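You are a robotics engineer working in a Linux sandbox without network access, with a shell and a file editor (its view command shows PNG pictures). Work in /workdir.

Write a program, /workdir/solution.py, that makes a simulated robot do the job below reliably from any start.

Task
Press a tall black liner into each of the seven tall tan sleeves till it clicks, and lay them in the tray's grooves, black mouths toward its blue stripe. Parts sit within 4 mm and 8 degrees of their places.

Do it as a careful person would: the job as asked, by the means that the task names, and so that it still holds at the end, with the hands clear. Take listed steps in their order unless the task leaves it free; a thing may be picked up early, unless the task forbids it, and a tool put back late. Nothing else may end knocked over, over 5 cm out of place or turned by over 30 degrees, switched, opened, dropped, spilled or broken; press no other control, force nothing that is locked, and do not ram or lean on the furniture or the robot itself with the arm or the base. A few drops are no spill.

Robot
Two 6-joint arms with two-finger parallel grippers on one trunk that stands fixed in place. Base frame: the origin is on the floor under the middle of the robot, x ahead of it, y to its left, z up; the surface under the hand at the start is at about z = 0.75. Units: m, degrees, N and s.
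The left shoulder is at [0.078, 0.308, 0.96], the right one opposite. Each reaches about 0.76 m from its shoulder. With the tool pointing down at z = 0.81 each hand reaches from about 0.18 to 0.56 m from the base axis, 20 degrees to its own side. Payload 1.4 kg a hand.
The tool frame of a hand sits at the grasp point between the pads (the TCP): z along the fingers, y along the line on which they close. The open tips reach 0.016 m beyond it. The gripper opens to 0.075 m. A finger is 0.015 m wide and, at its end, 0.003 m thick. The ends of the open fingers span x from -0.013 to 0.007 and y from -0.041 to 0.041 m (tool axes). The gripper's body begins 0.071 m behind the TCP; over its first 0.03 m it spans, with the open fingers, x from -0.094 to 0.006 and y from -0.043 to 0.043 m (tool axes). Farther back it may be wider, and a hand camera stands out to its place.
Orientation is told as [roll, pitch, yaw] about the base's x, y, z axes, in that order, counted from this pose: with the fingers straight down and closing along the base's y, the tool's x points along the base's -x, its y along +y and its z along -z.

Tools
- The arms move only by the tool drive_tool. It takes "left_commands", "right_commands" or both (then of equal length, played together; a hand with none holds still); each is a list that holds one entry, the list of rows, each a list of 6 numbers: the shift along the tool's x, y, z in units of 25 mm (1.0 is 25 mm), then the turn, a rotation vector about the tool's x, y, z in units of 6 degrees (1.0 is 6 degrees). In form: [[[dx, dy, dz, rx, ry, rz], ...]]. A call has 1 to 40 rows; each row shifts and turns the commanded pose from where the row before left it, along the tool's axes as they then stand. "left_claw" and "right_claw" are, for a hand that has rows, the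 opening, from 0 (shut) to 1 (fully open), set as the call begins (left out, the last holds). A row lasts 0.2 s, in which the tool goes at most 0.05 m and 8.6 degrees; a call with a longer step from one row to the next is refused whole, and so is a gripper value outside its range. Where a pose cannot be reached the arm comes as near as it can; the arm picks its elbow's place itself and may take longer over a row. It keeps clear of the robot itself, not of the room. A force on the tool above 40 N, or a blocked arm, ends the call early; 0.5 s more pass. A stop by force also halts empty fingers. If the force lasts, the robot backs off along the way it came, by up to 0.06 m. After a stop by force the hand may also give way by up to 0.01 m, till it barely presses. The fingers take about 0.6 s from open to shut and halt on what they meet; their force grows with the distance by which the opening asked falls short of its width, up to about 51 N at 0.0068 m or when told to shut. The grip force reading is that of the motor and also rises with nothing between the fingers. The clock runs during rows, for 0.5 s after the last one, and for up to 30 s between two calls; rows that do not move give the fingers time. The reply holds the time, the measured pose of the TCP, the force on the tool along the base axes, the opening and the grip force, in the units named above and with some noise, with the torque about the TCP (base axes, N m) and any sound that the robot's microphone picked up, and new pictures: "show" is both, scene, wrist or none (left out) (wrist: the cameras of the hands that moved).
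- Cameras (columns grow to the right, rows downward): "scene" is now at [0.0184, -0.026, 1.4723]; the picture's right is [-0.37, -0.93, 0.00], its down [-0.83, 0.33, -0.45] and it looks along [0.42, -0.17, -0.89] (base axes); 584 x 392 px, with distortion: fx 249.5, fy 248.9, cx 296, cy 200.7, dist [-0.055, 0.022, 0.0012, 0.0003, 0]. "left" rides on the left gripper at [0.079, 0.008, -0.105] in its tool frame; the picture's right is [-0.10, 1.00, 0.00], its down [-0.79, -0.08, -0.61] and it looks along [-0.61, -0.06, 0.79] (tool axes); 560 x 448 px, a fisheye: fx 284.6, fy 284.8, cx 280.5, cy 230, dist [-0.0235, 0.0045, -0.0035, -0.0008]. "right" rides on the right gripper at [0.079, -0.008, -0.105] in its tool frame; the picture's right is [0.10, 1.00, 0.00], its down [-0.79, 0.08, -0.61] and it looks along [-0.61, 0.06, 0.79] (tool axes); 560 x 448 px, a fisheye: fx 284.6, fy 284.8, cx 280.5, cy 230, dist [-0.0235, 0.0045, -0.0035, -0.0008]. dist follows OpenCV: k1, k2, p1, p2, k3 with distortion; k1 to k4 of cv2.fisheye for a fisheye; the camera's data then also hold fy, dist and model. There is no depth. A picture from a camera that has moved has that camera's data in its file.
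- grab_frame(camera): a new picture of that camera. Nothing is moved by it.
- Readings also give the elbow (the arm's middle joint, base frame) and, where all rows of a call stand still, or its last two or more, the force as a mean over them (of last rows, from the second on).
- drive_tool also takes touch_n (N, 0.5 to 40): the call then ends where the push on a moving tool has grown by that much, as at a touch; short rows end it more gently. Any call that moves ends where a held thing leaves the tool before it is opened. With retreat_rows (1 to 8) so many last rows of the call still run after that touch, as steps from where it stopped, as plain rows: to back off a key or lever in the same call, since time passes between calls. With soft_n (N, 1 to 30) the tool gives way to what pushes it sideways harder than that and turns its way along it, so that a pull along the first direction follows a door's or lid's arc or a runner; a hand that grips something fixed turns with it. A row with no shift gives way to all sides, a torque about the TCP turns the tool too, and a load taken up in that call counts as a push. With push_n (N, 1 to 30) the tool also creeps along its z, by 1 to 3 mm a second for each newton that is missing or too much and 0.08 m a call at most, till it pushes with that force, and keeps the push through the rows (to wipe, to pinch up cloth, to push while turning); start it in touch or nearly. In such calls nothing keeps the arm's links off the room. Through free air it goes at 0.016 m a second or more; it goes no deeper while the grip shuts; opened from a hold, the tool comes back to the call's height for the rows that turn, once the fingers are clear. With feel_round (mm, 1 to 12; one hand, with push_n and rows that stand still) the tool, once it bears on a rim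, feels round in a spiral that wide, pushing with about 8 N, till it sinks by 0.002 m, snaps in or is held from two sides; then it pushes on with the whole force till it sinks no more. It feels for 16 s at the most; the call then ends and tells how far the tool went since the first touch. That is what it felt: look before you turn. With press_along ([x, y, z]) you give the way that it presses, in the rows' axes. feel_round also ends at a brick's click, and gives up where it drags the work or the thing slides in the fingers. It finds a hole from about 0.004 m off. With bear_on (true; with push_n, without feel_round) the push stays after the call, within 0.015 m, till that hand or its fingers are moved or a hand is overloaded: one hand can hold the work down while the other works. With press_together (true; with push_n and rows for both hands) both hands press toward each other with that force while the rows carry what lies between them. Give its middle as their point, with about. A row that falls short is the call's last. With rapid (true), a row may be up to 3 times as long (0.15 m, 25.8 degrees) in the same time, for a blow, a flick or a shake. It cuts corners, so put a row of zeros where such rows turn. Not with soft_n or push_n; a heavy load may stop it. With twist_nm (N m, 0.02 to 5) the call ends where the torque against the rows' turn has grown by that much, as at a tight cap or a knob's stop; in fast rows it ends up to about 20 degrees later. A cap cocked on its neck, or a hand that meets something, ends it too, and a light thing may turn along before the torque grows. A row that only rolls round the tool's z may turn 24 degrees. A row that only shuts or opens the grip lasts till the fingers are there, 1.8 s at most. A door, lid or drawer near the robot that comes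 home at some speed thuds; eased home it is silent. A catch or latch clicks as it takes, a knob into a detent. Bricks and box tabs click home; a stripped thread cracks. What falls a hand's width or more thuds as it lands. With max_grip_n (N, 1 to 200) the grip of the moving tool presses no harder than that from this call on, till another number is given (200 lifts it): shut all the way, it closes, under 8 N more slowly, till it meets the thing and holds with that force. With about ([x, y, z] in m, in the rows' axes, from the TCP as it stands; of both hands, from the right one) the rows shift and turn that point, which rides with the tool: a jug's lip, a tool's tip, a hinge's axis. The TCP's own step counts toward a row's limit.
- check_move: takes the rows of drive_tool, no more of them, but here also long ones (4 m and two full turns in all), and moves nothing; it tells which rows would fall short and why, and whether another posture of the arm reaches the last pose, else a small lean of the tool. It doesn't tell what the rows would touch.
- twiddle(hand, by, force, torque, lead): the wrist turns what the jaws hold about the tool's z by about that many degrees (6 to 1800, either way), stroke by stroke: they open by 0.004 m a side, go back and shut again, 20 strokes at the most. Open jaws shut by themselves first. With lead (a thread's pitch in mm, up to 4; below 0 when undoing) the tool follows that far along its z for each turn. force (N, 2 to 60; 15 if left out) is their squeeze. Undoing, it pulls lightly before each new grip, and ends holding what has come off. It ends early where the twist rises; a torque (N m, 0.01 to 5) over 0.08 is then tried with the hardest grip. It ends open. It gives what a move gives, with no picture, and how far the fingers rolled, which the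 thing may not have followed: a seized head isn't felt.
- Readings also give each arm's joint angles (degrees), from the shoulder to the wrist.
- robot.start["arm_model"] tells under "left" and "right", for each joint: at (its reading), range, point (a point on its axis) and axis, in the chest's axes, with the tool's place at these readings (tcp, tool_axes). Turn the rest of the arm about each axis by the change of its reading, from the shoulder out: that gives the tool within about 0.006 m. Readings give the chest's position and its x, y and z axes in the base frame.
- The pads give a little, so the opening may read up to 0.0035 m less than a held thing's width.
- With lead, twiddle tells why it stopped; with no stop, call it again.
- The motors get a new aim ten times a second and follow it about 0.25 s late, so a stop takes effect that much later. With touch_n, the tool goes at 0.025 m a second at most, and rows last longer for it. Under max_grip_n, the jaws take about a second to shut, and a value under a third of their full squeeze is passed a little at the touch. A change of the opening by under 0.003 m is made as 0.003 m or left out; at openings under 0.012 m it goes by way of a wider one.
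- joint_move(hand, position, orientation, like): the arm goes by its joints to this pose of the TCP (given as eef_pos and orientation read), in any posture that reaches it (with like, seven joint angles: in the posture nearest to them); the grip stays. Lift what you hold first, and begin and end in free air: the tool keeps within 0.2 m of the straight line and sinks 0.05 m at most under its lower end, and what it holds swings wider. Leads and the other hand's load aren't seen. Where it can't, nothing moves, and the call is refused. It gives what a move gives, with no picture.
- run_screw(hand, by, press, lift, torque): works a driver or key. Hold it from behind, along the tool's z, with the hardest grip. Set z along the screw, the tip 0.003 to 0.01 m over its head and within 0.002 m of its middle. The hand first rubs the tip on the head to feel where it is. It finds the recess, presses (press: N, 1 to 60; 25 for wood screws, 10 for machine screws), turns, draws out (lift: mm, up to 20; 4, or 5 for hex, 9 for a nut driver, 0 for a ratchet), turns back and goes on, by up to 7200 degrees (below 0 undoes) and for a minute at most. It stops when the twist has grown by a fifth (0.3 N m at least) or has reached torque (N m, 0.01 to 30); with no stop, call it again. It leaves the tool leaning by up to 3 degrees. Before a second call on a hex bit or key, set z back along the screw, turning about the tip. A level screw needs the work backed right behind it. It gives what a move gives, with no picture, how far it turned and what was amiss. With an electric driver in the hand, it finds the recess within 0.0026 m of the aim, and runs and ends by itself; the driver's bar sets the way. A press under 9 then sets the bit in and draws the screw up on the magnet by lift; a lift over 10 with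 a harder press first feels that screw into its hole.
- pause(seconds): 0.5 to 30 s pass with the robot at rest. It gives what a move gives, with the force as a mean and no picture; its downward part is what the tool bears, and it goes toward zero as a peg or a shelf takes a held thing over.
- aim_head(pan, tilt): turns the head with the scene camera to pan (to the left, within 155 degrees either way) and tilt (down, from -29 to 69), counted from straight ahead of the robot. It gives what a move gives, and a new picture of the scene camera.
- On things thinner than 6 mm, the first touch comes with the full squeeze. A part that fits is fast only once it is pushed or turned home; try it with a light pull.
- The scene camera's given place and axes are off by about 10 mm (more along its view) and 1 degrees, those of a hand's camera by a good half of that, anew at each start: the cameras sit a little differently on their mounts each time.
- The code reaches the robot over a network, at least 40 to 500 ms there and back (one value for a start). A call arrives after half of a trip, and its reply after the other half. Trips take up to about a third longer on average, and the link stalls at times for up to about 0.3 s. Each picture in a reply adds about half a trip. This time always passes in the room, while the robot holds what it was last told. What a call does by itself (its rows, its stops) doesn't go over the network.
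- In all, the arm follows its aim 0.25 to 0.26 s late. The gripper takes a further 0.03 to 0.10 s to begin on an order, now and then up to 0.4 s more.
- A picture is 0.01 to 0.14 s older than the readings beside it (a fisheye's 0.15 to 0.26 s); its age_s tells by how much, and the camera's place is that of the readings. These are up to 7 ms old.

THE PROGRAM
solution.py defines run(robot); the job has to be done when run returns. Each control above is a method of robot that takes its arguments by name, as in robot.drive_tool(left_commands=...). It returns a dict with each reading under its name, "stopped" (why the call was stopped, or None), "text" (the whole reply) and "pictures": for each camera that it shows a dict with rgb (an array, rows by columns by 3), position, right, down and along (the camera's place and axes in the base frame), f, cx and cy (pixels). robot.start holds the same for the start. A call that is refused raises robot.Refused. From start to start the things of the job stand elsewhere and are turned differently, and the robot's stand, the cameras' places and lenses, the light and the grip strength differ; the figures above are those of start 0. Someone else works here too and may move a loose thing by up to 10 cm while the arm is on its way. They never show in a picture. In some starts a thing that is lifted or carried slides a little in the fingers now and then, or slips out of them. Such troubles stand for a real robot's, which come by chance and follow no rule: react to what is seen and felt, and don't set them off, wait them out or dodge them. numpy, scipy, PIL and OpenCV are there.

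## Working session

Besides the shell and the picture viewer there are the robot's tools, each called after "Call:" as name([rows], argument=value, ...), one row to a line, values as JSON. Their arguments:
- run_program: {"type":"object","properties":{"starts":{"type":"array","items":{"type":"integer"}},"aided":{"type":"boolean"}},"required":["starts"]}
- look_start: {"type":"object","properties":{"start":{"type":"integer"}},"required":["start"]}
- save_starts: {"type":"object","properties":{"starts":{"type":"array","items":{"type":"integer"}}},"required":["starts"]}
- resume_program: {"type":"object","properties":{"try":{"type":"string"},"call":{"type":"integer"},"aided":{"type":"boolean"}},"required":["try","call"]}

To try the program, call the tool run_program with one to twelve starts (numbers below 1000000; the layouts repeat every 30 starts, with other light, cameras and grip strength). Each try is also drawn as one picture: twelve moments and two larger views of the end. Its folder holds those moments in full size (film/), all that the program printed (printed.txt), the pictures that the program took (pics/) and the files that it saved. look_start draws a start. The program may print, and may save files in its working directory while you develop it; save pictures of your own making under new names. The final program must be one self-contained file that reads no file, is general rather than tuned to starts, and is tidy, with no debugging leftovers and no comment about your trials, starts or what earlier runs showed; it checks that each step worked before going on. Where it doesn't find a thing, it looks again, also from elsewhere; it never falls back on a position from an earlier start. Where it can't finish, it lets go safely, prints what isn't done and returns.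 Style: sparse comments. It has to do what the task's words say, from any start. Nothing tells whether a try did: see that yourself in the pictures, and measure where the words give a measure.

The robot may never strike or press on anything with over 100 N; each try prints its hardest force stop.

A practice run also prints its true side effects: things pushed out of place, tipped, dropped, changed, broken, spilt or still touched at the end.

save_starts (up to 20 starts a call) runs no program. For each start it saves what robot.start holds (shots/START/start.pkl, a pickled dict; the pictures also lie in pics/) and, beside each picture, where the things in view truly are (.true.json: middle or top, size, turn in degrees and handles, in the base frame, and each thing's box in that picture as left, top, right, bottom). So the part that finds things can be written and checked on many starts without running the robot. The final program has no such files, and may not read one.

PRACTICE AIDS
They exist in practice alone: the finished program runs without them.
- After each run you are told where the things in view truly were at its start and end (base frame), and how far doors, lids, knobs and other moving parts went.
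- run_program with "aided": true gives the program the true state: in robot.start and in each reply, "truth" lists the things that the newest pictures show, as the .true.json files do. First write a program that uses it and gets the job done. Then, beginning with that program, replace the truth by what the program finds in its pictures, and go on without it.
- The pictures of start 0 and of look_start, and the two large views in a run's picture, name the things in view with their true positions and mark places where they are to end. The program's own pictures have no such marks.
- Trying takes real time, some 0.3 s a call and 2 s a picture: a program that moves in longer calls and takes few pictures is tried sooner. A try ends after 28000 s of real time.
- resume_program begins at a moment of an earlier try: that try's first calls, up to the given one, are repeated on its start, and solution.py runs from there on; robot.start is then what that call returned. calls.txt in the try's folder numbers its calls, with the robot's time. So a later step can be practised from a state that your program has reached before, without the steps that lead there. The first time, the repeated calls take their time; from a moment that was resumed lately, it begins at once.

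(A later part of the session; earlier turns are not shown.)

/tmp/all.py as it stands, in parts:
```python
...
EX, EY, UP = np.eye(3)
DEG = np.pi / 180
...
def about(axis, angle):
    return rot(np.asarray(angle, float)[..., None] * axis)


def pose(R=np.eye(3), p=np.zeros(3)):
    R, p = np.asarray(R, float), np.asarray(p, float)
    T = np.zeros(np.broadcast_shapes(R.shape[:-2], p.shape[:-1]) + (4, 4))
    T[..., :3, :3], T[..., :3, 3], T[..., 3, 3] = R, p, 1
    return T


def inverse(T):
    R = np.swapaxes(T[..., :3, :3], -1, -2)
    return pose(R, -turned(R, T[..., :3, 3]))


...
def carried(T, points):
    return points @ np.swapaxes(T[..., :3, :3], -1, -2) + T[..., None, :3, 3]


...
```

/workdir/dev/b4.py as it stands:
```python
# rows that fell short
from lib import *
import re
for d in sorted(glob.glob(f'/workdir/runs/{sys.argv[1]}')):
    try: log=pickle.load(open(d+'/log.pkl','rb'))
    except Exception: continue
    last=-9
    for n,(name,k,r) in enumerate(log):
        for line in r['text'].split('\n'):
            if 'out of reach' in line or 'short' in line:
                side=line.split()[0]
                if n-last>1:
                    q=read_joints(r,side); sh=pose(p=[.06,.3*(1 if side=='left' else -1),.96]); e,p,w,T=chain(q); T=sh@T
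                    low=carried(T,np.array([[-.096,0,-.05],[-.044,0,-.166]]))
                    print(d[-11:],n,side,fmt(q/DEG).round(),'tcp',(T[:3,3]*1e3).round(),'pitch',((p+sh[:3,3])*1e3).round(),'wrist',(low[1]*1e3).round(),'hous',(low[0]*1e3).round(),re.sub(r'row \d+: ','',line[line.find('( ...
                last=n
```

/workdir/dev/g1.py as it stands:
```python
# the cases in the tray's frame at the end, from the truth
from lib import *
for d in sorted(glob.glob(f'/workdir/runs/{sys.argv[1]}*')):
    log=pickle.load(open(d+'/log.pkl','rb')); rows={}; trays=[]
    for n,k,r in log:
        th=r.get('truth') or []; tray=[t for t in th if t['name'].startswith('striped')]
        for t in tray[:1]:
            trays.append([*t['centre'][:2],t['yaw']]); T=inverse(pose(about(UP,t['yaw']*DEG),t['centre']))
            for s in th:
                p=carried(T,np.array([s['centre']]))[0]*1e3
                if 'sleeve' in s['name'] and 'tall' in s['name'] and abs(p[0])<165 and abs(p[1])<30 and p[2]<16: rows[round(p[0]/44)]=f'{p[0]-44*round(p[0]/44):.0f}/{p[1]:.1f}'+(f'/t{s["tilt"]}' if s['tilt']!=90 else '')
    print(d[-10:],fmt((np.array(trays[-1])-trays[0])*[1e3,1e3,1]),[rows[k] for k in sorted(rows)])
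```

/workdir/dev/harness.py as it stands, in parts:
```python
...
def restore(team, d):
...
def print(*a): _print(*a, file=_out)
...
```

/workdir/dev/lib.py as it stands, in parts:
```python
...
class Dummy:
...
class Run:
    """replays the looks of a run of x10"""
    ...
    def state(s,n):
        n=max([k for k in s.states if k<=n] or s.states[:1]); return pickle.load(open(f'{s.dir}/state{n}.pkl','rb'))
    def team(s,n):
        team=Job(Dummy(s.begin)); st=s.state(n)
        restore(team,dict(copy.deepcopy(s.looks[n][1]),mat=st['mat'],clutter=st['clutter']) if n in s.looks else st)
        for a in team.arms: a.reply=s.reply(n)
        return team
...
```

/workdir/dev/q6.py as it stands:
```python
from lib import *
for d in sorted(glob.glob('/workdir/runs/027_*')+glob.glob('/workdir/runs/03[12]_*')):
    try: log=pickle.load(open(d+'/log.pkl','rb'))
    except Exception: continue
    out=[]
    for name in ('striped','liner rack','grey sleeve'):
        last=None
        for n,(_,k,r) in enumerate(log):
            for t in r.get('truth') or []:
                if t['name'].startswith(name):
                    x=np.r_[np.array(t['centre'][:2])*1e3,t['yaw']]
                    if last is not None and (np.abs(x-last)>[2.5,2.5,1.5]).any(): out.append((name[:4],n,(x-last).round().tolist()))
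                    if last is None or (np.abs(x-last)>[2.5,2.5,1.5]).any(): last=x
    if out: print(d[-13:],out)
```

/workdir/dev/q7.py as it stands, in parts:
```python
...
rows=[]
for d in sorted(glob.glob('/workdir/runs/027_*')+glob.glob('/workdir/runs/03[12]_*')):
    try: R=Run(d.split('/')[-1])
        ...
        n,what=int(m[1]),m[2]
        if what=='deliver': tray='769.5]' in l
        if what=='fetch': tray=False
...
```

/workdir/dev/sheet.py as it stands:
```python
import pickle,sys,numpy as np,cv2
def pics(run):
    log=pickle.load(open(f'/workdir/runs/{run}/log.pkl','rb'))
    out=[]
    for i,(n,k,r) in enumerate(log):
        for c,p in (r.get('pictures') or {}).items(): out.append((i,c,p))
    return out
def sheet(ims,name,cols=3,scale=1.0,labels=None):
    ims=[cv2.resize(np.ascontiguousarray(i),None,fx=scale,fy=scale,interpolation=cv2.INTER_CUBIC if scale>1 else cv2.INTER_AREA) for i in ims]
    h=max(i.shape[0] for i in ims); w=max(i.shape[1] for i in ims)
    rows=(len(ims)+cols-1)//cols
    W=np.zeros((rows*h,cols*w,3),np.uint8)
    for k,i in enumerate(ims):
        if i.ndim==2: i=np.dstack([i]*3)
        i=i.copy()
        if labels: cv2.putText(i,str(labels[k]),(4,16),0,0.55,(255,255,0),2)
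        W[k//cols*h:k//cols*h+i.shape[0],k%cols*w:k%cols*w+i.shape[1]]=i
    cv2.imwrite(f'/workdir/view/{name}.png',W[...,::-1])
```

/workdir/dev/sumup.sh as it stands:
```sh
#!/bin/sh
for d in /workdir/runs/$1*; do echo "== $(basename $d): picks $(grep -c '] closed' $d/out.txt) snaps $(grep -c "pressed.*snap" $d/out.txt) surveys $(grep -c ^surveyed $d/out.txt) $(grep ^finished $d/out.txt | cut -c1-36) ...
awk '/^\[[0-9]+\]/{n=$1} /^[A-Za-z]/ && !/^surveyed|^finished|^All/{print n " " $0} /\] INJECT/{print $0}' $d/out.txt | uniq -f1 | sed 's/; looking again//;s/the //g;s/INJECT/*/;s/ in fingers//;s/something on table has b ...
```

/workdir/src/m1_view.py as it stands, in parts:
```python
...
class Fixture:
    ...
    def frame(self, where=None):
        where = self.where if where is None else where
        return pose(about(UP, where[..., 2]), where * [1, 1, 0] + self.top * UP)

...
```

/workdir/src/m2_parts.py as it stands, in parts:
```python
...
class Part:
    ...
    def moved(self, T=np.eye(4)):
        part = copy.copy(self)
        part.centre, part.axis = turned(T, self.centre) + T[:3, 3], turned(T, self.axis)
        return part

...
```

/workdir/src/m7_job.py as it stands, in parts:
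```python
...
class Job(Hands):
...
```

Call:
run_program(starts=[3001,3002,3004,3010,3011,3013,3015,3018,3022,3024,3026,3029], aided=true)

```text
start 3001: the program ran to its end; ended at 1480 s after 643 calls; force stops 0; side effects: none; picture: runs/033_start3001/film.png
truly, at the start (base frame, m): striped grooved tray middle [0.284, -0.041, 0.756], turned -87.0 degrees; tall tan sleeve middle [0.496, 0.133, 0.783], turned -87.0 degrees; tall tan sleeve middle [0.502, 0.079, 0.783], turned -87.0 degrees; tall tan sleeve middle [0.5, 0.025, 0.783], turned -87.0 degrees; tall tan sleeve middle [0.506, -0.029, 0.783], turned -87.0 degrees; tall tan sleeve middle [0.428, -0.032, 0.783], turned -87.0 degrees; tall tan sleeve middle [0.425, 0.112, 0.766], turned -78.0 degrees; tall tan sleeve middle [0.428, 0.047, 0.766], turned -93.0 degrees; tall black liner middle [0.493, -0.476, 0.761], turned -33.0 degrees; tall black liner middle [0.523, -0.178, 0.761], turned 51.0 degrees; tall black liner middle [0.31, -0.458, 0.761], turned -110.0 degrees; tall black liner middle [0.54, -0.383, 0.761], turned 94.0 degrees; tall black liner middle [0.241, -0.256, 0.761], turned -6.0 degrees; tall black liner middle [0.381, -0.494, 0.761], turned 70.0 degrees; tall black liner middle [0.319, -0.322, 0.761], turned -105.0 degrees; grey sleeve tray middle [0.454, 0.05, 0.758], turned -87.0 degrees
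truly, at the end (base frame, m): striped grooved tray middle [0.283, -0.045, 0.756], turned -87.0 degrees; tall tan sleeve middle [0.287, -0.089, 0.766], turned 93.0 degrees; tall tan sleeve middle [0.282, -0.001, 0.766], turned 93.0 degrees; tall tan sleeve middle [0.28, 0.043, 0.766], turned 93.0 degrees; tall tan sleeve middle [0.277, 0.087, 0.766], turned -87.0 degrees; tall tan sleeve middle [0.29, -0.177, 0.766], turned 93.0 degrees; tall tan sleeve middle [0.29, -0.133, 0.766], turned 93.0 degrees; tall tan sleeve middle [0.285, -0.045, 0.766], turned 93.0 degrees; tall black liner middle [0.286, -0.177, 0.766], turned -87.0 degrees; tall black liner middle [0.276, 0.043, 0.766], turned 93.0 degrees; tall black liner middle [0.272, 0.086, 0.766], turned -87.0 degrees; tall black liner middle [0.286, -0.133, 0.766], turned -87.0 degrees; tall black liner middle [0.281, -0.045, 0.766], turned -87.0 degrees; tall black liner middle [0.277, -0.001, 0.766], turned 93.0 degrees; tall black liner middle [0.282, -0.089, 0.766], turned -87.0 degrees; green hose plug middle [0.235, -0.574, 0.756], turned -178.0 degrees

start 3002: the program ran to its end; ended at 1797 s after 743 calls; force stops 0; side effects: none; picture: runs/033_start3002/film.png
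truly, at the start (base frame, m): striped grooved tray middle [0.264, 0.067, 0.756], turned -95.0 degrees; tall tan sleeve middle [0.501, 0.286, 0.783], turned -90.0 degrees; tall tan sleeve middle [0.504, 0.232, 0.783], turned -90.0 degrees; tall tan sleeve middle [0.5, 0.178, 0.783], turned -90.0 degrees; tall tan sleeve middle [0.503, 0.124, 0.783], turned -90.0 degrees; tall tan sleeve middle [0.425, 0.125, 0.783], turned -90.0 degrees; tall tan sleeve middle [0.429, 0.268, 0.766], turned -81.0 degrees; tall tan sleeve middle [0.429, 0.204, 0.766], turned -96.0 degrees; tall black liner middle [0.375, -0.273, 0.761], turned -91.0 degrees; tall black liner middle [0.509, -0.02, 0.761], turned 120.0 degrees; tall black liner middle [0.317, -0.142, 0.761], turned 21.0 degrees; tall black liner middle [0.529, -0.145, 0.761], turned 85.0 degrees; tall black liner middle [0.304, -0.323, 0.761], turned -144.0 degrees; tall black liner middle [0.221, -0.286, 0.761], turned 133.0 degrees; tall black liner middle [0.244, -0.212, 0.761], turned 83.0 degrees; liner rack middle [0.44, -0.175, 0.758], turned -90.0 degrees
truly, at the end (base frame, m): striped grooved tray middle [0.263, 0.073, 0.756], turned -95.0 degrees; tall tan sleeve middle [0.259, 0.03, 0.766], turned -95.0 degrees; tall tan sleeve middle [0.276, 0.205, 0.766], turned -95.0 degrees; tall tan sleeve middle [0.267, 0.117, 0.766], turned -95.0 degrees; tall tan sleeve middle [0.255, -0.014, 0.766], turned 85.0 degrees; tall tan sleeve middle [0.252, -0.058, 0.766], turned 75.0 degrees; tall tan sleeve middle [0.264, 0.073, 0.766], turned -95.0 degrees; tall tan sleeve middle [0.271, 0.161, 0.766], turned -95.0 degrees; tall black liner middle [0.267, 0.162, 0.766], turned 85.0 degrees; tall black liner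 middle [0.263, 0.118, 0.766], turned 85.0 degrees; tall black liner middle [0.271, 0.206, 0.766], turned 85.0 degrees; tall black liner middle [0.247, -0.058, 0.766], turned 85.0 degrees; tall black liner middle [0.25, -0.014, 0.766], turned -95.0 degrees; tall black liner middle [0.259, 0.073, 0.766], turned 85.0 degrees; tall black liner middle [0.254, 0.031, 0.766], turned 85.0 degrees; green hose plug middle [0.235, -0.424, 0.756], turned -178.0 degrees

start 3004: the program ran to its end; ended at 1305 s after 570 calls; force stops 0; side effects: none; picture: runs/033_start3004/film.png
truly, at the start (base frame, m): striped grooved tray middle [0.258, 0.014, 0.756], turned 104.0 degrees; tall tan sleeve middle [0.501, 0.286, 0.783], turned -90.0 degrees; tall tan sleeve middle [0.504, 0.232, 0.783], turned -90.0 degrees; tall tan sleeve middle [0.5, 0.178, 0.783], turned -90.0 degrees; tall tan sleeve middle [0.503, 0.124, 0.783], turned -90.0 degrees; tall tan sleeve middle [0.425, 0.125, 0.783], turned -90.0 degrees; tall tan sleeve middle [0.429, 0.268, 0.766], turned -81.0 degrees; tall tan sleeve middle [0.429, 0.204, 0.766], turned -96.0 degrees; tall black liner middle [0.542, -0.048, 0.761], turned 94.0 degrees; tall black liner middle [0.581, 0.147, 0.761], turned -68.0 degrees; tall black liner middle [0.402, -0.358, 0.761], turned -68.0 degrees; tall black liner middle [0.548, -0.155, 0.761], turned 83.0 degrees; tall black liner middle [0.459, -0.053, 0.761], turned 12.0 degrees; tall black liner middle [0.58, -0.256, 0.761], turned -173.0 degrees; tall black liner middle [0.582, -0.324, 0.761], turned 83.0 degrees; black hose plug middle [0.338, -0.424, 0.756], turned -178.0 degrees
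truly, at the end (base frame, m): striped grooved tray middle [0.256, 0.017, 0.756], turned 104.0 degrees; tall tan sleeve middle [0.242, 0.059, 0.766], turned 104.0 degrees; tall tan sleeve middle [0.255, 0.017, 0.766], turned 104.0 degrees; tall tan sleeve middle [0.234, 0.103, 0.766], turned 104.0 degrees; tall tan sleeve middle [0.266, -0.026, 0.766], turned -76.0 degrees; tall tan sleeve middle [0.224, 0.146, 0.766], turned -76.0 degrees; tall tan sleeve middle [0.276, -0.068, 0.766], turned 104.0 degrees; tall tan sleeve middle [0.286, -0.111, 0.766], turned 104.0 degrees; tall black liner middle [0.259, 0.018, 0.766], turned -76.0 degrees; tall black liner middle [0.291, -0.11, 0.766], turned -76.0 degrees; tall black liner middle [0.271, -0.025, 0.766], turned 104.0 degrees; tall black liner middle [0.281, -0.067, 0.766], turned -76.0 degrees; green hose plug middle [0.235, -0.424, 0.756], turned -178.0 degrees; black hose plug middle [0.338, -0.424, 0.756], turned -178.0 degrees; yellow hose plug middle [0.428, -0.459, 0.756], turned -178.0 degrees; blue hose plug middle [0.382, -0.579, 0.756], turned -178.0 degrees

start 3010: the program ran to its end; ended at 1445 s after 646 calls; force stops 0; side effects: none; picture: runs/033_start3010/film.png
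truly, at the start (base frame, m): striped grooved tray middle [0.341, 0.05, 0.756], turned -85.0 degrees; tall tan sleeve middle [0.566, 0.245, 0.783], turned -83.0 degrees; tall tan sleeve middle [0.576, 0.191, 0.783], turned -83.0 degrees; tall tan sleeve middle [0.51, 0.076, 0.783], turned -83.0 degrees; tall tan sleeve middle [0.497, 0.219, 0.766], turned -74.0 degrees; tall tan sleeve middle [0.505, 0.155, 0.766], turned -89.0 degrees; tall black liner middle [0.656, -0.095, 0.761], turned -79.0 degrees; tall black liner middle [0.441, -0.228, 0.761], turned 132.0 degrees; tall black liner middle [0.554, -0.381, 0.761], turned -13.0 degrees; tall black liner middle [0.625, -0.016, 0.761], turned 36.0 degrees; tall black liner middle [0.639, -0.181, 0.761], turned 63.0 degrees; tall black liner middle [0.649, -0.295, 0.761], turned -101.0 degrees; tall black liner middle [0.417, -0.334, 0.761], turned -132.0 degrees; liner rack middle [0.54, -0.225, 0.758], turned -90.0 degrees; silver punch plate middle [0.52, 0.672, 0.772], turned -90.0 degrees; green hose plug middle [0.335, -0.474, 0.756], turned -178.0 degrees
truly, at the end (base frame, m): striped grooved tray middle [0.342, 0.052, 0.756], turned -86.0 degrees; tall tan sleeve middle [0.349, -0.035, 0.766], turned -87.0 degrees; tall tan sleeve middle [0.348, 0.008, 0.766], turned -85.0 degrees; tall tan sleeve middle [0.342, 0.052, 0.766], turned 94.0 degrees; tall tan sleeve middle [0.335, 0.14, 0.766], turned 94.0 degrees; tall tan sleeve middle [0.353, -0.08, 0.766], turned 95.0 degrees; tall tan sleeve middle [0.338, 0.095, 0.766], turned -86.0 degrees; tall tan sleeve middle [0.332, 0.184, 0.766], turned -86.0 degrees; tall black liner middle [0.333, 0.095, 0.766], turned -86.0 degrees; tall black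 liner middle [0.327, 0.184, 0.766], turned -86.0 degrees; tall black liner middle [0.348, -0.08, 0.766], turned -85.0 degrees; tall black liner middle [0.344, -0.036, 0.766], turned -86.0 degrees; tall black liner middle [0.343, 0.008, 0.766], turned -85.0 degrees; tall black liner middle [0.331, 0.14, 0.766], turned -86.0 degrees; tall black liner middle [0.338, 0.051, 0.766], turned -86.0 degrees; green hose plug middle [0.335, -0.474, 0.756], turned -178.0 degrees

start 3011: the program ran to its end; ended at 1670 s after 694 calls; force stops 0; side effects: none; picture: runs/033_start3011/film.png
truly, at the start (base frame, m): striped grooved tray middle [0.256, 0.001, 0.756], turned 79.0 degrees; tall tan sleeve middle [0.508, 0.243, 0.783], turned -88.0 degrees; tall tan sleeve middle [0.512, 0.189, 0.783], turned -88.0 degrees; tall tan sleeve middle [0.51, 0.135, 0.783], turned -88.0 degrees; tall tan sleeve middle [0.515, 0.081, 0.783], turned -88.0 degrees; tall tan sleeve middle [0.437, 0.08, 0.783], turned -88.0 degrees; tall tan sleeve middle [0.437, 0.223, 0.766], turned -79.0 degrees; tall tan sleeve middle [0.439, 0.159, 0.766], turned -94.0 degrees; tall black liner middle [0.524, -0.01, 0.761], turned -157.0 degrees; tall black liner middle [0.299, -0.324, 0.761], turned -180.0 degrees; tall black liner middle [0.421, 0.015, 0.761], turned 159.0 degrees; tall black liner middle [0.446, -0.369, 0.761], turned -157.0 degrees; tall black liner middle [0.537, -0.173, 0.761], turned -120.0 degrees; tall black liner middle [0.372, -0.048, 0.761], turned 110.0 degrees; tall black liner middle [0.236, -0.255, 0.761], turned -146.0 degrees; liner rack middle [0.44, -0.225, 0.758], turned -90.0 degrees
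truly, at the end (base frame, m): striped grooved tray middle [0.255, -0.001, 0.756], turned 79.0 degrees; tall tan sleeve middle [0.246, -0.044, 0.766], turned -101.0 degrees; tall tan sleeve middle [0.236, -0.087, 0.766], turned -101.0 degrees; tall tan sleeve middle [0.254, -0.001, 0.766], turned 74.0 degrees; tall tan sleeve middle [0.262, 0.043, 0.766], turned -101.0 degrees; tall tan sleeve middle [0.23, -0.13, 0.766], turned -101.0 degrees; tall tan sleeve middle [0.279, 0.129, 0.766], turned 79.0 degrees; tall tan sleeve middle [0.269, 0.086, 0.766], turned 79.0 degrees; tall black liner middle [0.266, 0.042, 0.766], turned -101.0 degrees; tall black liner middle [0.25, -0.045, 0.766], turned -101.0 degrees; tall black liner middle [0.284, 0.128, 0.766], turned -101.0 degrees; tall black liner middle [0.24, -0.088, 0.766], turned -101.0 degrees; tall black liner middle [0.259, -0.002, 0.766], turned -101.0 degrees; tall black liner middle [0.234, -0.131, 0.766], turned -101.0 degrees; tall black liner middle [0.274, 0.085, 0.766], turned -101.0 degrees; green hose plug middle [0.235, -0.474, 0.756], turned -178.0 degrees

start 3013: the program ran to its end; ended at 1334 s after 613 calls; force stops 0; side effects: none; picture: runs/033_start3013/film.png
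truly, at the start (base frame, m): striped grooved tray middle [0.362, -0.037, 0.756], turned 92.0 degrees; tall tan sleeve middle [0.582, 0.18, 0.783], turned -93.0 degrees; tall tan sleeve middle [0.582, 0.126, 0.783], turned -93.0 degrees; tall tan sleeve middle [0.575, 0.073, 0.783], turned -93.0 degrees; tall tan sleeve middle [0.575, 0.019, 0.783], turned -93.0 degrees; tall tan sleeve middle [0.498, 0.024, 0.783], turned -93.0 degrees; tall tan sleeve middle [0.51, 0.167, 0.766], turned -84.0 degrees; tall tan sleeve middle [0.506, 0.103, 0.766], turned -99.0 degrees; tall black liner middle [0.639, -0.378, 0.761], turned 174.0 degrees; tall black liner middle [0.431, -0.39, 0.761], turned 0.0 degrees; tall black liner middle [0.461, -0.467, 0.761], turned -162.0 degrees; tall black liner middle [0.661, -0.086, 0.761], turned -20.0 degrees; tall black liner middle [0.478, -0.195, 0.76], turned -13.0 degrees; tall black liner middle [0.667, -0.242, 0.761], turned -80.0 degrees; tall black liner middle [0.391, -0.292, 0.761], turned 14.0 degrees; silver punch plate middle [0.52, 0.622, 0.772], turned -90.0 degrees
truly, at the end (base frame, m): striped grooved tray middle [0.361, -0.042, 0.756], turned 92.0 degrees; tall tan sleeve middle [0.361, -0.042, 0.766], turned 92.0 degrees; tall tan sleeve middle [0.363, -0.086, 0.766], turned -88.0 degrees; tall tan sleeve middle [0.364, -0.13, 0.766], turned -88.0 degrees; tall tan sleeve middle [0.366, -0.174, 0.766], turned -88.0 degrees; tall tan sleeve middle [0.356, 0.09, 0.766], turned -88.0 degrees; tall tan sleeve middle [0.359, 0.003, 0.766], turned -88.0 degrees; tall tan sleeve middle [0.357, 0.046, 0.766], turned 92.0 degrees; tall black liner middle [0.369, -0.129, 0.766], turned 92.0 degrees; tall black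 liner middle [0.361, 0.09, 0.766], turned -88.0 degrees; tall black liner middle [0.371, -0.174, 0.766], turned 92.0 degrees; tall black liner middle [0.368, -0.085, 0.766], turned 92.0 degrees; tall black liner middle [0.363, 0.003, 0.766], turned 92.0 degrees; tall black liner middle [0.365, -0.042, 0.766], turned 92.0 degrees; tall black liner middle [0.362, 0.046, 0.766], turned -88.0 degrees; green hose plug middle [0.335, -0.524, 0.756], turned -178.0 degrees

start 3015: the program ran to its end; ended at 1608 s after 717 calls; force stops 0; side effects: none; picture: runs/033_start3015/film.png
truly, at the start (base frame, m): striped grooved tray middle [0.288, -0.086, 0.756], turned -101.0 degrees; tall tan sleeve middle [0.58, 0.231, 0.783], turned -97.0 degrees; tall tan sleeve middle [0.577, 0.177, 0.783], turned -97.0 degrees; tall tan sleeve middle [0.567, 0.124, 0.783], turned -97.0 degrees; tall tan sleeve middle [0.563, 0.07, 0.783], turned -97.0 degrees; tall tan sleeve middle [0.486, 0.08, 0.783], turned -97.0 degrees; tall tan sleeve middle [0.507, 0.222, 0.766], turned -88.0 degrees; tall tan sleeve middle [0.499, 0.158, 0.766], turned -103.0 degrees; tall black liner middle [0.604, -0.009, 0.761], turned 20.0 degrees; tall black liner middle [0.543, -0.032, 0.761], turned 87.0 degrees; tall black liner middle [0.5, -0.1, 0.761], turned 173.0 degrees; tall black liner middle [0.415, -0.124, 0.761], turned -137.0 degrees; tall black liner middle [0.408, -0.048, 0.761], turned 154.0 degrees; tall black liner middle [0.544, -0.394, 0.761], turned 116.0 degrees; tall black liner middle [0.613, -0.225, 0.761], turned -77.0 degrees; liner rack middle [0.49, -0.225, 0.758], turned -90.0 degrees
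truly, at the end (base frame, m): striped grooved tray middle [0.29, -0.088, 0.756], turned -101.0 degrees; tall tan sleeve middle [0.274, -0.175, 0.766], turned 79.0 degrees; tall tan sleeve middle [0.29, -0.087, 0.766], turned 79.0 degrees; tall tan sleeve middle [0.306, -0.002, 0.766], turned 79.0 degrees; tall tan sleeve middle [0.266, -0.218, 0.766], turned 79.0 degrees; tall tan sleeve middle [0.315, 0.042, 0.766], turned 79.0 degrees; tall tan sleeve middle [0.282, -0.131, 0.766], turned -101.0 degrees; tall tan sleeve middle [0.298, -0.045, 0.766], turned -101.0 degrees; tall black liner middle [0.27, -0.174, 0.766], turned 80.0 degrees; tall black liner middle [0.311, 0.043, 0.766], turned -101.0 degrees; tall black liner middle [0.294, -0.044, 0.766], turned 79.0 degrees; tall black liner middle [0.278, -0.13, 0.766], turned 79.0 degrees; tall black liner middle [0.302, -0.001, 0.766], turned 79.0 degrees; tall black liner middle [0.261, -0.217, 0.766], turned -101.0 degrees; tall black liner middle [0.285, -0.087, 0.766], turned -101.0 degrees; green hose plug middle [0.285, -0.474, 0.756], turned -178.0 degrees

start 3018: the program ran to its end; ended at 1657 s after 730 calls; force stops 0; side effects: none; picture: runs/033_start3018/film.png
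truly, at the start (base frame, m): striped grooved tray middle [0.261, 0.013, 0.756], turned -92.0 degrees; tall tan sleeve middle [0.529, 0.255, 0.783], turned -92.0 degrees; tall tan sleeve middle [0.53, 0.201, 0.783], turned -92.0 degrees; tall tan sleeve middle [0.524, 0.147, 0.783], turned -92.0 degrees; tall tan sleeve middle [0.526, 0.093, 0.783], turned -92.0 degrees; tall tan sleeve middle [0.448, 0.096, 0.783], turned -92.0 degrees; tall tan sleeve middle [0.457, 0.24, 0.766], turned -83.0 degrees; tall tan sleeve middle [0.454, 0.175, 0.766], turned -98.0 degrees; tall black liner middle [0.358, 0.006, 0.761], turned -89.0 degrees; tall black liner middle [0.543, -0.065, 0.761], turned -155.0 degrees; tall black liner middle [0.261, -0.25, 0.761], turned -6.0 degrees; tall black liner middle [0.614, -0.253, 0.761], turned 21.0 degrees; tall black liner middle [0.575, -0.009, 0.761], turned -13.0 degrees; tall black liner middle [0.578, -0.188, 0.761], turned 148.0 degrees; tall black liner middle [0.491, 0.006, 0.761], turned 95.0 degrees; liner rack middle [0.44, -0.175, 0.758], turned -90.0 degrees
truly, at the end (base frame, m): striped grooved tray middle [0.26, 0.012, 0.756], turned -92.0 degrees; tall tan sleeve middle [0.262, 0.056, 0.766], turned 88.0 degrees; tall tan sleeve middle [0.255, -0.12, 0.766], turned -92.0 degrees; tall tan sleeve middle [0.256, -0.076, 0.766], turned -92.0 degrees; tall tan sleeve middle [0.261, 0.012, 0.766], turned 88.0 degrees; tall tan sleeve middle [0.269, 0.143, 0.766], turned 88.0 degrees; tall tan sleeve middle [0.259, -0.032, 0.766], turned 88.0 degrees; tall tan sleeve middle [0.264, 0.099, 0.766], turned 88.0 degrees; tall black liner middle [0.264, 0.143, 0.766], turned -93.0 degrees; tall black liner middle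 [0.254, -0.032, 0.766], turned 88.0 degrees; tall black liner middle [0.252, -0.076, 0.766], turned -92.0 degrees; tall black liner middle [0.257, 0.056, 0.766], turned 88.0 degrees; tall black liner middle [0.256, 0.012, 0.766], turned 88.0 degrees; tall black liner middle [0.259, 0.1, 0.766], turned 88.0 degrees; tall black liner middle [0.251, -0.12, 0.766], turned 88.0 degrees; green hose plug middle [0.235, -0.424, 0.756], turned -178.0 degrees

start 3022: the program ran to its end; ended at 1590 s after 701 calls; force stops 0; side effects: none; picture: runs/033_start3022/film.png
truly, at the start (base frame, m): striped grooved tray middle [0.283, 0.049, 0.756], turned -81.0 degrees; tall tan sleeve middle [0.52, 0.279, 0.783], turned -79.0 degrees; tall tan sleeve middle [0.533, 0.227, 0.783], turned -79.0 degrees; tall tan sleeve middle [0.539, 0.173, 0.783], turned -79.0 degrees; tall tan sleeve middle [0.552, 0.121, 0.783], turned -79.0 degrees; tall tan sleeve middle [0.475, 0.107, 0.783], turned -79.0 degrees; tall tan sleeve middle [0.453, 0.249, 0.766], turned -70.0 degrees; tall tan sleeve middle [0.464, 0.186, 0.766], turned -85.0 degrees; tall black liner middle [0.514, -0.217, 0.76], turned 18.0 degrees; tall black liner middle [0.461, -0.035, 0.761], turned -20.0 degrees; tall black liner middle [0.575, -0.171, 0.761], turned -16.0 degrees; tall black liner middle [0.562, 0.002, 0.761], turned -101.0 degrees; tall black liner middle [0.456, -0.38, 0.761], turned 29.0 degrees; tall black liner middle [0.555, -0.07, 0.761], turned -10.0 degrees; tall black liner middle [0.408, -0.054, 0.761], turned -21.0 degrees; green hose plug middle [0.285, -0.424, 0.756], turned -178.0 degrees
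truly, at the end (base frame, m): striped grooved tray middle [0.282, 0.051, 0.756], turned -81.0 degrees; tall tan sleeve middle [0.302, -0.08, 0.766], turned 99.0 degrees; tall tan sleeve middle [0.277, 0.095, 0.766], turned 99.0 degrees; tall tan sleeve middle [0.288, 0.008, 0.766], turned 99.0 degrees; tall tan sleeve middle [0.296, -0.036, 0.766], turned 99.0 degrees; tall tan sleeve middle [0.283, 0.052, 0.766], turned 99.0 degrees; tall black liner middle [0.297, -0.08, 0.766], turned 99.0 degrees; tall black liner middle [0.284, 0.008, 0.766], turned 98.0 degrees; tall black liner middle [0.292, -0.036, 0.766], turned 99.0 degrees; green hose plug middle [0.285, -0.424, 0.756], turned -178.0 degrees; black hose plug middle [0.388, -0.424, 0.756], turned -178.0 degrees; yellow hose plug middle [0.478, -0.459, 0.756], turned -178.0 degrees; blue hose plug middle [0.432, -0.579, 0.756], turned -178.0 degrees; liner rack middle [0.446, -0.215, 0.758], turned -79.0 degrees; grey sleeve tray middle [0.49, 0.191, 0.758], turned -79.0 degrees

start 3024: the program ran to its end; ended at 1909 s after 724 calls; force stops 0; side effects: none; picture: runs/033_start3024/film.png
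truly, at the start (base frame, m): striped grooved tray middle [0.313, -0.056, 0.756], turned -87.0 degrees; tall tan sleeve middle [0.546, 0.239, 0.783], turned -87.0 degrees; tall tan sleeve middle [0.552, 0.185, 0.783], turned -87.0 degrees; tall tan sleeve middle [0.551, 0.131, 0.783], turned -87.0 degrees; tall tan sleeve middle [0.557, 0.077, 0.783], turned -87.0 degrees; tall tan sleeve middle [0.479, 0.074, 0.783], turned -87.0 degrees; tall tan sleeve middle [0.475, 0.217, 0.766], turned -78.0 degrees; tall tan sleeve middle [0.479, 0.153, 0.766], turned -93.0 degrees; tall black liner middle [0.417, -0.195, 0.761], turned 90.0 degrees; tall black liner middle [0.552, -0.045, 0.761], turned 128.0 degrees; tall black liner middle [0.392, -0.383, 0.761], turned -21.0 degrees; tall black liner middle [0.616, -0.117, 0.761], turned -7.0 degrees; tall black liner middle [0.656, -0.28, 0.761], turned -124.0 degrees; tall black liner middle [0.594, -0.183, 0.761], turned -147.0 degrees; tall black liner middle [0.348, -0.26, 0.761], turned -169.0 degrees; liner rack middle [0.49, -0.225, 0.758], turned -90.0 degrees
truly, at the end (base frame, m): striped grooved tray middle [0.311, -0.061, 0.756], turned -87.0 degrees; tall tan sleeve middle [0.304, 0.071, 0.766], turned -87.0 degrees; tall tan sleeve middle [0.308, 0.027, 0.766], turned 93.0 degrees; tall tan sleeve middle [0.309, -0.016, 0.766], turned -87.0 degrees; tall tan sleeve middle [0.311, -0.061, 0.766], turned 93.0 degrees; tall tan sleeve middle [0.315, -0.104, 0.766], turned -87.0 degrees; tall tan sleeve middle [0.317, -0.192, 0.766], turned -87.0 degrees; tall tan sleeve middle [0.316, -0.149, 0.766], turned -87.0 degrees; tall black liner middle [0.304, 0.027, 0.766], turned -87.0 degrees; tall black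 liner middle [0.312, -0.149, 0.766], turned -87.0 degrees; tall black liner middle [0.31, -0.104, 0.766], turned 93.0 degrees; tall black liner middle [0.3, 0.071, 0.766], turned 93.0 degrees; tall black liner middle [0.312, -0.192, 0.766], turned 93.0 degrees; tall black liner middle [0.306, -0.061, 0.766], turned 93.0 degrees; tall black liner middle [0.304, -0.017, 0.766], turned 93.0 degrees; green hose plug middle [0.285, -0.474, 0.756], turned -178.0 degrees

start 3026: the program ran to its end; ended at 1699 s after 694 calls; force stops 0; side effects: none; picture: runs/033_start3026/film.png
truly, at the start (base frame, m): striped grooved tray middle [0.314, -0.138, 0.756], turned -90.0 degrees; tall tan sleeve middle [0.536, 0.141, 0.783], turned -91.0 degrees; tall tan sleeve middle [0.538, 0.087, 0.783], turned -91.0 degrees; tall tan sleeve middle [0.533, 0.033, 0.783], turned -91.0 degrees; tall tan sleeve middle [0.535, -0.021, 0.783], turned -91.0 degrees; tall tan sleeve middle [0.457, -0.018, 0.783], turned -91.0 degrees; tall tan sleeve middle [0.464, 0.125, 0.766], turned -82.0 degrees; tall tan sleeve middle [0.463, 0.061, 0.766], turned -97.0 degrees; tall black liner middle [0.326, -0.386, 0.761], turned -170.0 degrees; tall black liner middle [0.6, -0.142, 0.761], turned -153.0 degrees; tall black liner middle [0.388, -0.378, 0.761], turned 65.0 degrees; tall black liner middle [0.605, -0.279, 0.761], turned 43.0 degrees; tall black liner middle [0.413, -0.299, 0.76], turned 162.0 degrees; tall black liner middle [0.512, -0.453, 0.76], turned -84.0 degrees; tall black liner middle [0.631, -0.381, 0.761], turned 71.0 degrees; silver punch plate middle [0.47, 0.572, 0.772], turned -90.0 degrees
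truly, at the end (base frame, m): striped grooved tray middle [0.314, -0.139, 0.756], turned -90.0 degrees; tall tan sleeve middle [0.315, -0.051, 0.766], turned 90.0 degrees; tall tan sleeve middle [0.315, -0.139, 0.766], turned 90.0 degrees; tall tan sleeve middle [0.315, -0.182, 0.766], turned -90.0 degrees; tall tan sleeve middle [0.316, -0.008, 0.766], turned -90.0 degrees; tall tan sleeve middle [0.314, -0.271, 0.766], turned -90.0 degrees; tall tan sleeve middle [0.314, -0.227, 0.766], turned 90.0 degrees; tall tan sleeve middle [0.316, -0.095, 0.766], turned -92.0 degrees; tall black liner middle [0.311, -0.182, 0.766], turned 90.0 degrees; tall black liner middle [0.309, -0.227, 0.766], turned 90.0 degrees; tall black liner middle [0.312, -0.008, 0.766], turned 89.0 degrees; tall black liner middle [0.309, -0.271, 0.766], turned 90.0 degrees; tall black liner middle [0.312, -0.095, 0.766], turned 90.0 degrees; tall black liner middle [0.311, -0.139, 0.766], turned 89.0 degrees; tall black liner middle [0.311, -0.051, 0.766], turned 90.0 degrees; green hose plug middle [0.285, -0.574, 0.756], turned -178.0 degrees

start 3029: the program ran to its end; ended at 1578 s after 694 calls; force stops 0; side effects: none; picture: runs/033_start3029/film.png
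truly, at the start (base frame, m): striped grooved tray middle [0.285, -0.04, 0.756], turned -90.0 degrees; tall tan sleeve middle [0.491, 0.24, 0.783], turned -89.0 degrees; tall tan sleeve middle [0.495, 0.186, 0.783], turned -89.0 degrees; tall tan sleeve middle [0.491, 0.132, 0.783], turned -89.0 degrees; tall tan sleeve middle [0.495, 0.078, 0.783], turned -89.0 degrees; tall tan sleeve middle [0.417, 0.078, 0.783], turned -89.0 degrees; tall tan sleeve middle [0.419, 0.221, 0.766], turned -80.0 degrees; tall tan sleeve middle [0.42, 0.157, 0.766], turned -95.0 degrees; tall black liner middle [0.3, -0.261, 0.761], turned 168.0 degrees; tall black liner middle [0.567, 0.093, 0.761], turned -104.0 degrees; tall black liner middle [0.522, -0.075, 0.761], turned 100.0 degrees; tall black liner middle [0.437, -0.407, 0.761], turned 100.0 degrees; tall black liner middle [0.191, -0.102, 0.761], turned 146.0 degrees; tall black liner middle [0.218, -0.275, 0.761], turned 18.0 degrees; tall black liner middle [0.559, -0.19, 0.761], turned -92.0 degrees; grey sleeve tray middle [0.446, 0.158, 0.758], turned -89.0 degrees
truly, at the end (base frame, m): striped grooved tray middle [0.283, -0.037, 0.756], turned -90.0 degrees; tall tan sleeve middle [0.283, 0.095, 0.766], turned -90.0 degrees; tall tan sleeve middle [0.283, 0.051, 0.766], turned 90.0 degrees; tall tan sleeve middle [0.285, -0.081, 0.766], turned -90.0 degrees; tall tan sleeve middle [0.283, -0.037, 0.766], turned 90.0 degrees; tall tan sleeve middle [0.286, -0.168, 0.766], turned 90.0 degrees; tall tan sleeve middle [0.285, -0.124, 0.766], turned 90.0 degrees; tall tan sleeve middle [0.284, 0.007, 0.766], turned -90.0 degrees; tall black liner middle [0.279, 0.007, 0.766], turned -90.0 degrees; tall black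 liner middle [0.278, 0.051, 0.766], turned -90.0 degrees; tall black liner middle [0.282, -0.168, 0.766], turned 90.0 degrees; tall black liner middle [0.278, -0.037, 0.766], turned -90.0 degrees; tall black liner middle [0.281, -0.124, 0.766], turned 90.0 degrees; tall black liner middle [0.28, -0.081, 0.766], turned 90.0 degrees; tall black liner middle [0.279, 0.095, 0.766], turned 90.0 degrees; green hose plug middle [0.235, -0.474, 0.756], turned -178.0 degrees
```

```bash
cd /workdir/dev; sh sumup.sh 033; OMP_NUM_THREADS=1 python g1.py 033 | cut -c1-200; sed -i "s#glob.glob('/workdir/runs/027_\*')+glob.glob('/workdir/runs/03\[12\]_\*')#glob.glob(f'/workdir/runs/{sys.argv[1]}_*')#" q6.py q7.py; sed -i "s/tray='769.5\]' in l/tray='deliver tray' in l/" q7.py; OMP_NUM_THREADS=1 python q6.py 033; OMP_NUM_THREADS=1 python q7.py 033;  OMP_NUM_THREADS=1 python b4.py '033*' | cut -c1-200
```

```text
== 033_start3001: picks 29 snaps 7 surveys 1 finished 7 calls 643 clock 1479.9 cp

== 033_start3002: picks 33 snaps 7 surveys 2 finished 7 calls 743 clock 1796.9 cp

== 033_start3004: picks 24 snaps 7 surveys 1 finished 7 calls 570 clock 1305.3 cp

== 033_start3010: picks 27 snaps 7 surveys 1 finished 7 calls 646 clock 1444.9 cp

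== 033_start3011: picks 30 snaps 7 surveys 3 finished 7 calls 694 clock 1670.0 cp
[102] sleeve slid;[489] liner ABSENT;[608] liner slid;
== 033_start3013: picks 27 snaps 7 surveys 2 finished 7 calls 613 clock 1334.4 cp
[161] left hand SHORT;[364] liner slid;
== 033_start3015: picks 33 snaps 7 surveys 1 finished 7 calls 717 clock 1608.2 cp
[119] liner slid;[183] case slid;
== 033_start3018: picks 32 snaps 7 surveys 2 finished 7 calls 730 clock 1657.2 cp
[167] case slid;[621] liner slid;
== 033_start3022: picks 31 snaps 7 surveys 2 finished 7 calls 701 clock 1589.9 cp
[459] case did not stay where it was put;
== 033_start3024: picks 32 snaps 7 surveys 2 finished 7 calls 724 clock 1908.7 cp
[87] case did not stay where it was put;
== 033_start3026: picks 33 snaps 7 surveys 1 finished 7 calls 694 clock 1699.2 cp

== 033_start3029: picks 32 snaps 7 surveys 1 finished 7 calls 694 clock 1578.3 cp

_start3001 [-1. -4.  0.] ['-0/0.9', '-0/1.6', '0/1.3', '0/2.0', '0/1.7', '0/2.4', '0/0.1']
_start3002 [-1.  6.  0.] ['-1/1.4', '-0/0.3', '-0/0.1', '-0/1.0', '-1/-0.2', '-1/-0.4', '-1/0.5']
_start3004 [-2.  3.  0.] ['1/1.9', '1/1.2', '-0/0.7', '0/1.0', '0/3.4', '1/0.5', '1/-0.2']
_start3010 [ 1.  2. -1.] ['-0/-0.8', '-0/-0.8', '1/-1.0', '0/0.0', '0/2.9', '-1/0.9', '0/1.8']
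_start3011 [-1. -2.  0.] ['1/-0.1', '-0/2.2', '0/0.6', '-0/1.0', '1/1.5', '0/2.9', '0/1.2']
_start3013 [-1. -5.  0.] ['-0/-0.4', '-0/0.1', '-0/-0.5', '0/0.0', '1/0.4', '0/0.9', '0/0.4']
_start3015 [ 2. -2.  0.] ['-0/-0.3', '1/-0.7', '0/-0.4', '-1/-0.2', '-0/0.4', '0/0.9', '0/1.2']
_start3018 [-1. -1.  0.] ['1/4.4', '1/1.0', '-0/0.5', '-0/1.0', '0/0.5', '0/-0.9', '0/-0.4']
_start3022 [-1.  2.  0.] ['0/0.6', '0/0.8', '-0/1.9', '-1/1.1', '-1/-0.8', '0/0.2', '1/-0.7']
_start3024 [-2. -5.  0.] ['-0/-0.1', '-0/1.6', '-1/0.4', '0/0.0', '-1/1.7', '0/0.4', '-1/-0.9']
_start3026 [ 0. -1.  0.] ['1/2.0', '-0/1.0', '-0/2.0', '0/1.0', '-1/1.0', '0/0.0', '-0/0.0']
_start3029 [-2.  3.  0.] ['0/0.0', '0/0.0', '0/1.0', '0/0.0', '0/2.0', '-1/2.0', '-1/3.0']
033_start3001 [('stri', 530, [0.0, -3.0, 0.0])]
033_start3002 [('stri', 110, [0.0, 3.0, 0.0]), ('stri', 377, [-1.0, 3.0, 0.0])]
033_start3004 [('stri', 558, [-2.0, 3.0, 0.0])]
033_start3013 [('stri', 158, [0.0, 3.0, 0.0]), ('stri', 415, [0.0, -3.0, 0.0]), ('stri', 503, [-1.0, -4.0, 0.0]), ('line', 532, [4.0, 0.0, -2.0])]
033_start3015 [('stri', 181, [5.0, 3.0, 1.0]), ('stri', 497, [-2.0, -4.0, 0.0])]
033_start3024 [('stri', 204, [-1.0, -4.0, 0.0])]
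033_start3029 [('stri', 474, [-1.0, 3.0, 0.0])]
88
-90 -35 3 low [764.51 765.83 766.77] low13 [764.51 765.83 766.77] shift before 0.0 after 0.0 0.0
-15 -5 1 low [764.04 764.04 764.04] low13 [764.04 764.04 764.04] shift before 0.0 after 0.0 0.0
5 15 7 low [763.52 764.24 764.7 ] low13 [761.93 762.69 763.09] shift before 0.14 after 0.29 0.0
15 25 58 low [763.88 764.57 766.26] low13 [760.78 761.48 763.18] shift before 0.05 after 0.8 0.17
25 35 17 low [764.59 765.18 766.23] low13 [760.05 760.72 761.72] shift before 0.06 after 0.52 0.06
35 90 2 low [764.66 764.74 764.82] low13 [759.18 759.24 759.3 ] shift before 0.0 after 0.0 0.0
1 763 11 0.18 0.85 0.18
1 764 53 0.04 0.84 0.17
1 765 13 0.08 0.26 0.0
1 766 5 0.0 0.0 0.0
1 767 5 0.0 0.0 0.0
1 769 1 0.0 0.0 0.0
2 759 4 0.0 1.1 0.25
2 760 21 0.1 0.54 0.1
2 761 41 0.07 0.96 0.2
2 762 9 0.0 0.22 0.0
2 763 6 0.0 0.0 0.0
2 764 5 0.0 0.0 0.0
2 765 1 0.0 0.0 0.0
2 767 1 0.0 0.0 0.0
```

```bash
cd /workdir/dev; cat > g2.py <<'E'
# believed and true place of the cases in the tray, before and after the last survey
from lib import *
import re
E=[]
for d in sorted(glob.glob(f'/workdir/runs/{sys.argv[1]}*')):
    R=Run(d.split('/')[-1]); team=Job(Dummy(R.begin)); restore(team,R.state(10**6)); room=team.room
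    bel={round(p.centre[0]/.044):p.centre[1]*1e3+1.5 for p in (q.moved(inverse(room.tray.frame())) for q in room.parts)}
    rows={}
    for n,k,r in R.log:
        th=r.get('truth') or []
        for t in [t for t in th if t['name'].startswith('striped')][:1]:
            T=inverse(pose(about(UP,t['yaw']*DEG),t['centre']))
            for s in th:
                p=carried(T,np.array([s['centre']]))[0]*1e3
                if 'tan' in s['name'] and abs(p[0])<165 and abs(p[1])<30 and p[2]<16: rows[round(p[0]/44)]=p[1]
    k=np.array(sorted(bel)); b=np.array([bel[i] for i in k]); t=np.array([rows[i] for i in k]); e=b-t
    slope=np.clip(np.polyfit(k,e,1)[0],-.39,.39); t=t+slope*k
    print(d[-10:],'bel',b.round(1),'true',t.round(1)); E+=list(zip(b,t))
E=np.array(E); print(E.mean(0),E.std(0),(E[:,0]-E[:,1]).std(),np.sort(E[:,0])[-6:],np.sort(E[:,0])[:6])
E
OMP_NUM_THREADS=1 python g2.py 033; cd ..; cat runs/033*/out.txt | awk '/deliver tray/{t=1} /fetch/{t=0} t&&/\] down/{print $3,$4,$5; t=0}' | tr -d '[],' | awk '{n++; s+=$3; q+=$3*$3; l+=sqrt($1*$1+$2*$2)} END{print n, s/n, sqrt(q/n-s*s/n/n), l/n}'; for s in "3022 459" "3024 87" "3013 161" "3011 489" "3015 183"; do set -- $s; echo "=== $s"; awk -v n=$2 '/^\[[0-9]+\]/{c=substr($1,2)+0} c>n-10 && c<=n' runs/033_start$1/out.txt | cut -c1-170 | tail -11; done
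```

```text
_start3001 bel [ 0.3  1.2  0.5  2.2  1.   2.5 -0.1] true [0.7 1.4 1.2 2.  1.8 2.6 0.3]
_start3002 bel [ 0.8  0.9  0.4  0.6 -0.1  0.2  0.8] true [ 1.2  0.1  0.1  1.  -0.1 -0.2  0.7]
_start3004 bel [1.3 0.6 0.6 1.  3.7 1.2 1.2] true [0.9 0.5 0.4 1.  3.7 1.2 0.8]
_start3010 bel [ 0.4  0.5 -0.2  0.9  3.6  0.5  0.6] true [ 0.4 -0.1 -0.6  0.   2.5  0.2  0.6]
_start3011 bel [0.1 2.  0.4 0.3 0.9 1.7 0.2] true [0.6 2.7 0.8 1.  1.3 2.4 0.6]
_start3013 bel [0.5 1.1 0.  0.6 0.7 0.5 0. ] true [ 0.3  0.6 -0.2  0.   0.2  0.4 -0.3]
_start3015 bel [ 0.3 -0.1  0.1 -0.6 -0.1  0.  -0.3] true [ 0.8  0.   0.  -0.2 -0.   0.2  0.2]
_start3018 bel [ 3.6 -0.7 -1.   0.2 -0.  -0.6 -0.1] true [ 3.5  0.4  0.2  1.   0.8 -0.3  0.5]
_start3022 bel [-1.1 -0.5  0.1  0.5  0.1 -0.1 -1.2] true [-0.3  0.2  1.6  1.1 -0.5  0.8  0.2]
_start3024 bel [-0.5  1.5  0.1 -0.4  1.4  0.  -0.9] true [-0.2  1.6  0.3  0.   1.8  0.4 -0.8]
_start3026 bel [1.6 1.2 2.1 1.6 1.8 0.5 1. ] true [1.4 0.6 1.8 1.  1.2 0.4 0.6]
_start3029 bel [ 0.4 -0.3  0.6 -0.5  1.1  1.7  2.9] true [0.2 0.1 1.1 0.  1.9 1.9 2.8]
[0.61 0.75] [1.   0.91] 0.5214613047802592 [2.17 2.53 2.95 3.56 3.6  3.66] [-1.2  -1.11 -1.04 -0.86 -0.69 -0.58]
88 0.960227 1.02592 1.01386
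=== 3022 459
[450] held 0.53 [0.77, 0.85] [-0.85, -0.1, 19.46] [0.71, -0.01, -0.7] 2.97
--- step at call 450 clock 1063.6 cpu 46
[450] deliver mat [336.0, -296.0, 761.5] [-0.5, 0.87, 0.0] [22.41, 18.59, 53.5, 11.5, -43.57, 77.45]
[452] look right {1: 88} [0.09, 0.02, -0.02, 0.02, -0.03, -0.17] 
[452] held 1.0 [0.77, 1.0] [-0.85, -0.1, 19.46] [0.71, -0.01, -0.7] 3.63
[453] look right {} [0.0, 0.0, 0.0, 0.0, 0.0, 0.0] 
[453] held 0.9 [0.77, 0.9] [-0.85, -0.1, 19.46] [0.71, -0.01, -0.7] 4.3
[456] down [-0.15, 0.29, -0.23]
[459] look right {1: 104} [-0.13, 0.09, 0.08, 0.22, 0.01, -0.07] 
[459] not confirmed [1.0, 0.03] [-1059.05, 3257.0]
the case did not stay where it was put; looking again
=== 3024 87
      truth  liner [0.481, -0.039, 0.837] tilt 0 yaw -79.0
--- step at call 78 clock 252.8 cpu 14
[78] deliver mat [348.0, -380.0, 761.5] [-0.17, -0.98, 0.0] [-40.52, 43.03, 19.19, 46.66, 25.6, 55.69]
[80] look right {1: 65} [0.01, 0.01, 0.02, 0.06, -0.07, -0.07] 
[80] held 1.0 [0.71, 1.0] [14.79, -0.0, 23.75] [-0.86, 0.0, -0.51] 3.1
[81] look right {1: 57} [0.02, 0.01, 0.02, 0.07, -0.0, -0.04] 
[81] held 1.0 [0.71, 1.0] [14.79, -0.0, 23.75] [-0.86, 0.0, -0.51] 3.5
[84] down [-0.07, 0.77, -2.26]
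[87] look right {1: 66} [-0.03, -0.0, -0.0, 0.02, -0.03, 0.0] 
[87] not confirmed [1.0, 0.15] [-1850.7, 3470.0]
the case did not stay where it was put; looking again
=== 3013 161
[160] look left {0: 191, 1: 125} [0.04, 0.09, -0.05, -0.18, -0.05, -0.22] 
[160] confirmed case [0.94, 1.0] [-0.19, 0.1, 0.11] 3.5 3.9
      truth d tray [0.362, -0.034, 0.756] tilt 0 yaw 92.0
      truth sleeve [0.356, 0.098, 0.766] tilt 90 yaw -88.0
      truth sleeve [0.357, 0.054, 0.766] tilt 90 yaw 92.0
      truth  liner [0.36, 0.098, 0.766] tilt 90 yaw -87.0
      truth  liner [0.362, 0.054, 0.766] tilt 90 yaw -88.0
--- step at call 160 clock 401.5 cpu 21
[160] fetch right sleeve [499.66, 174.64, 765.82] [-0.99, -0.12, 0.01] grip [-0.71, -0.0, -0.71] [9.76, 0.0, 26.25] 0.02 [52.07, 69.53, -40.33, 22.85, -27.05, 41.54]
[161] arrived [-0.45, -0.55, -17.57]
the left hand did not get where it was sent; looking again
=== 3011 489
[481] entry0 [-1.31, -1.02, 0.92]
[485] entered True [-0.24, -0.65, -5.6]
[488] look left {0: 62, 1: 125, 2: 27} [-0.19, 0.11, 0.09, 0.13, -0.09, 0.02] 
[488] confirmed sleeve [0.6, 1.0] [0.19, -0.06, -0.1] 0.3 0.97
--- step at call 488 clock 1177.0 cpu 56
[488] fetch left liner [415.65, 12.48, 760.6] [0.93, -0.36, 0.03] grip [-0.87, -0.0, 0.5] [10.86, 0.0, 0.3] 0.02 [-41.4, 38.07, 16.48, 3.65, 10.73, -16.94]
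[489] look left {1: 80, 2: 27} [-0.09, -0.03, -0.07, -0.11, -0.09, 0.05] 
[489] not confirmed [1.0, 0.57] [3076.85, 3232.0]
the liner is not where it was; looking again
=== 3015 183
[182] closed 23.1
[183] look right {1: 28, 2: 25} [-0.04, 0.0, -0.02, 0.02, -0.05, -0.04] 
[183] held 0.14 [0.82, 0.14] [27.56, 0.0, 17.42] [-0.95, -0.0, -0.31] 2.3
the case slid in the fingers
      truth d tray [0.293, -0.083, 0.756] tilt 0 yaw -100.0
      truth sleeve [0.475, -0.042, 0.811] tilt 4 yaw -121.0
      truth sleeve [0.317, 0.046, 0.766] tilt 90 yaw 80.0
      truth  liner [0.475, -0.042, 0.815] tilt 4 yaw -168.0
      truth  liner [0.312, 0.047, 0.766] tilt 90 yaw -100.0
--- step at call 183 clock 454.6 cpu 26
[183] deliver mat [372.0, -320.0, 761.5] [-0.17, 0.98, 0.0] [20.19, 31.39, 34.35, 26.6, -17.42, -75.22]
```

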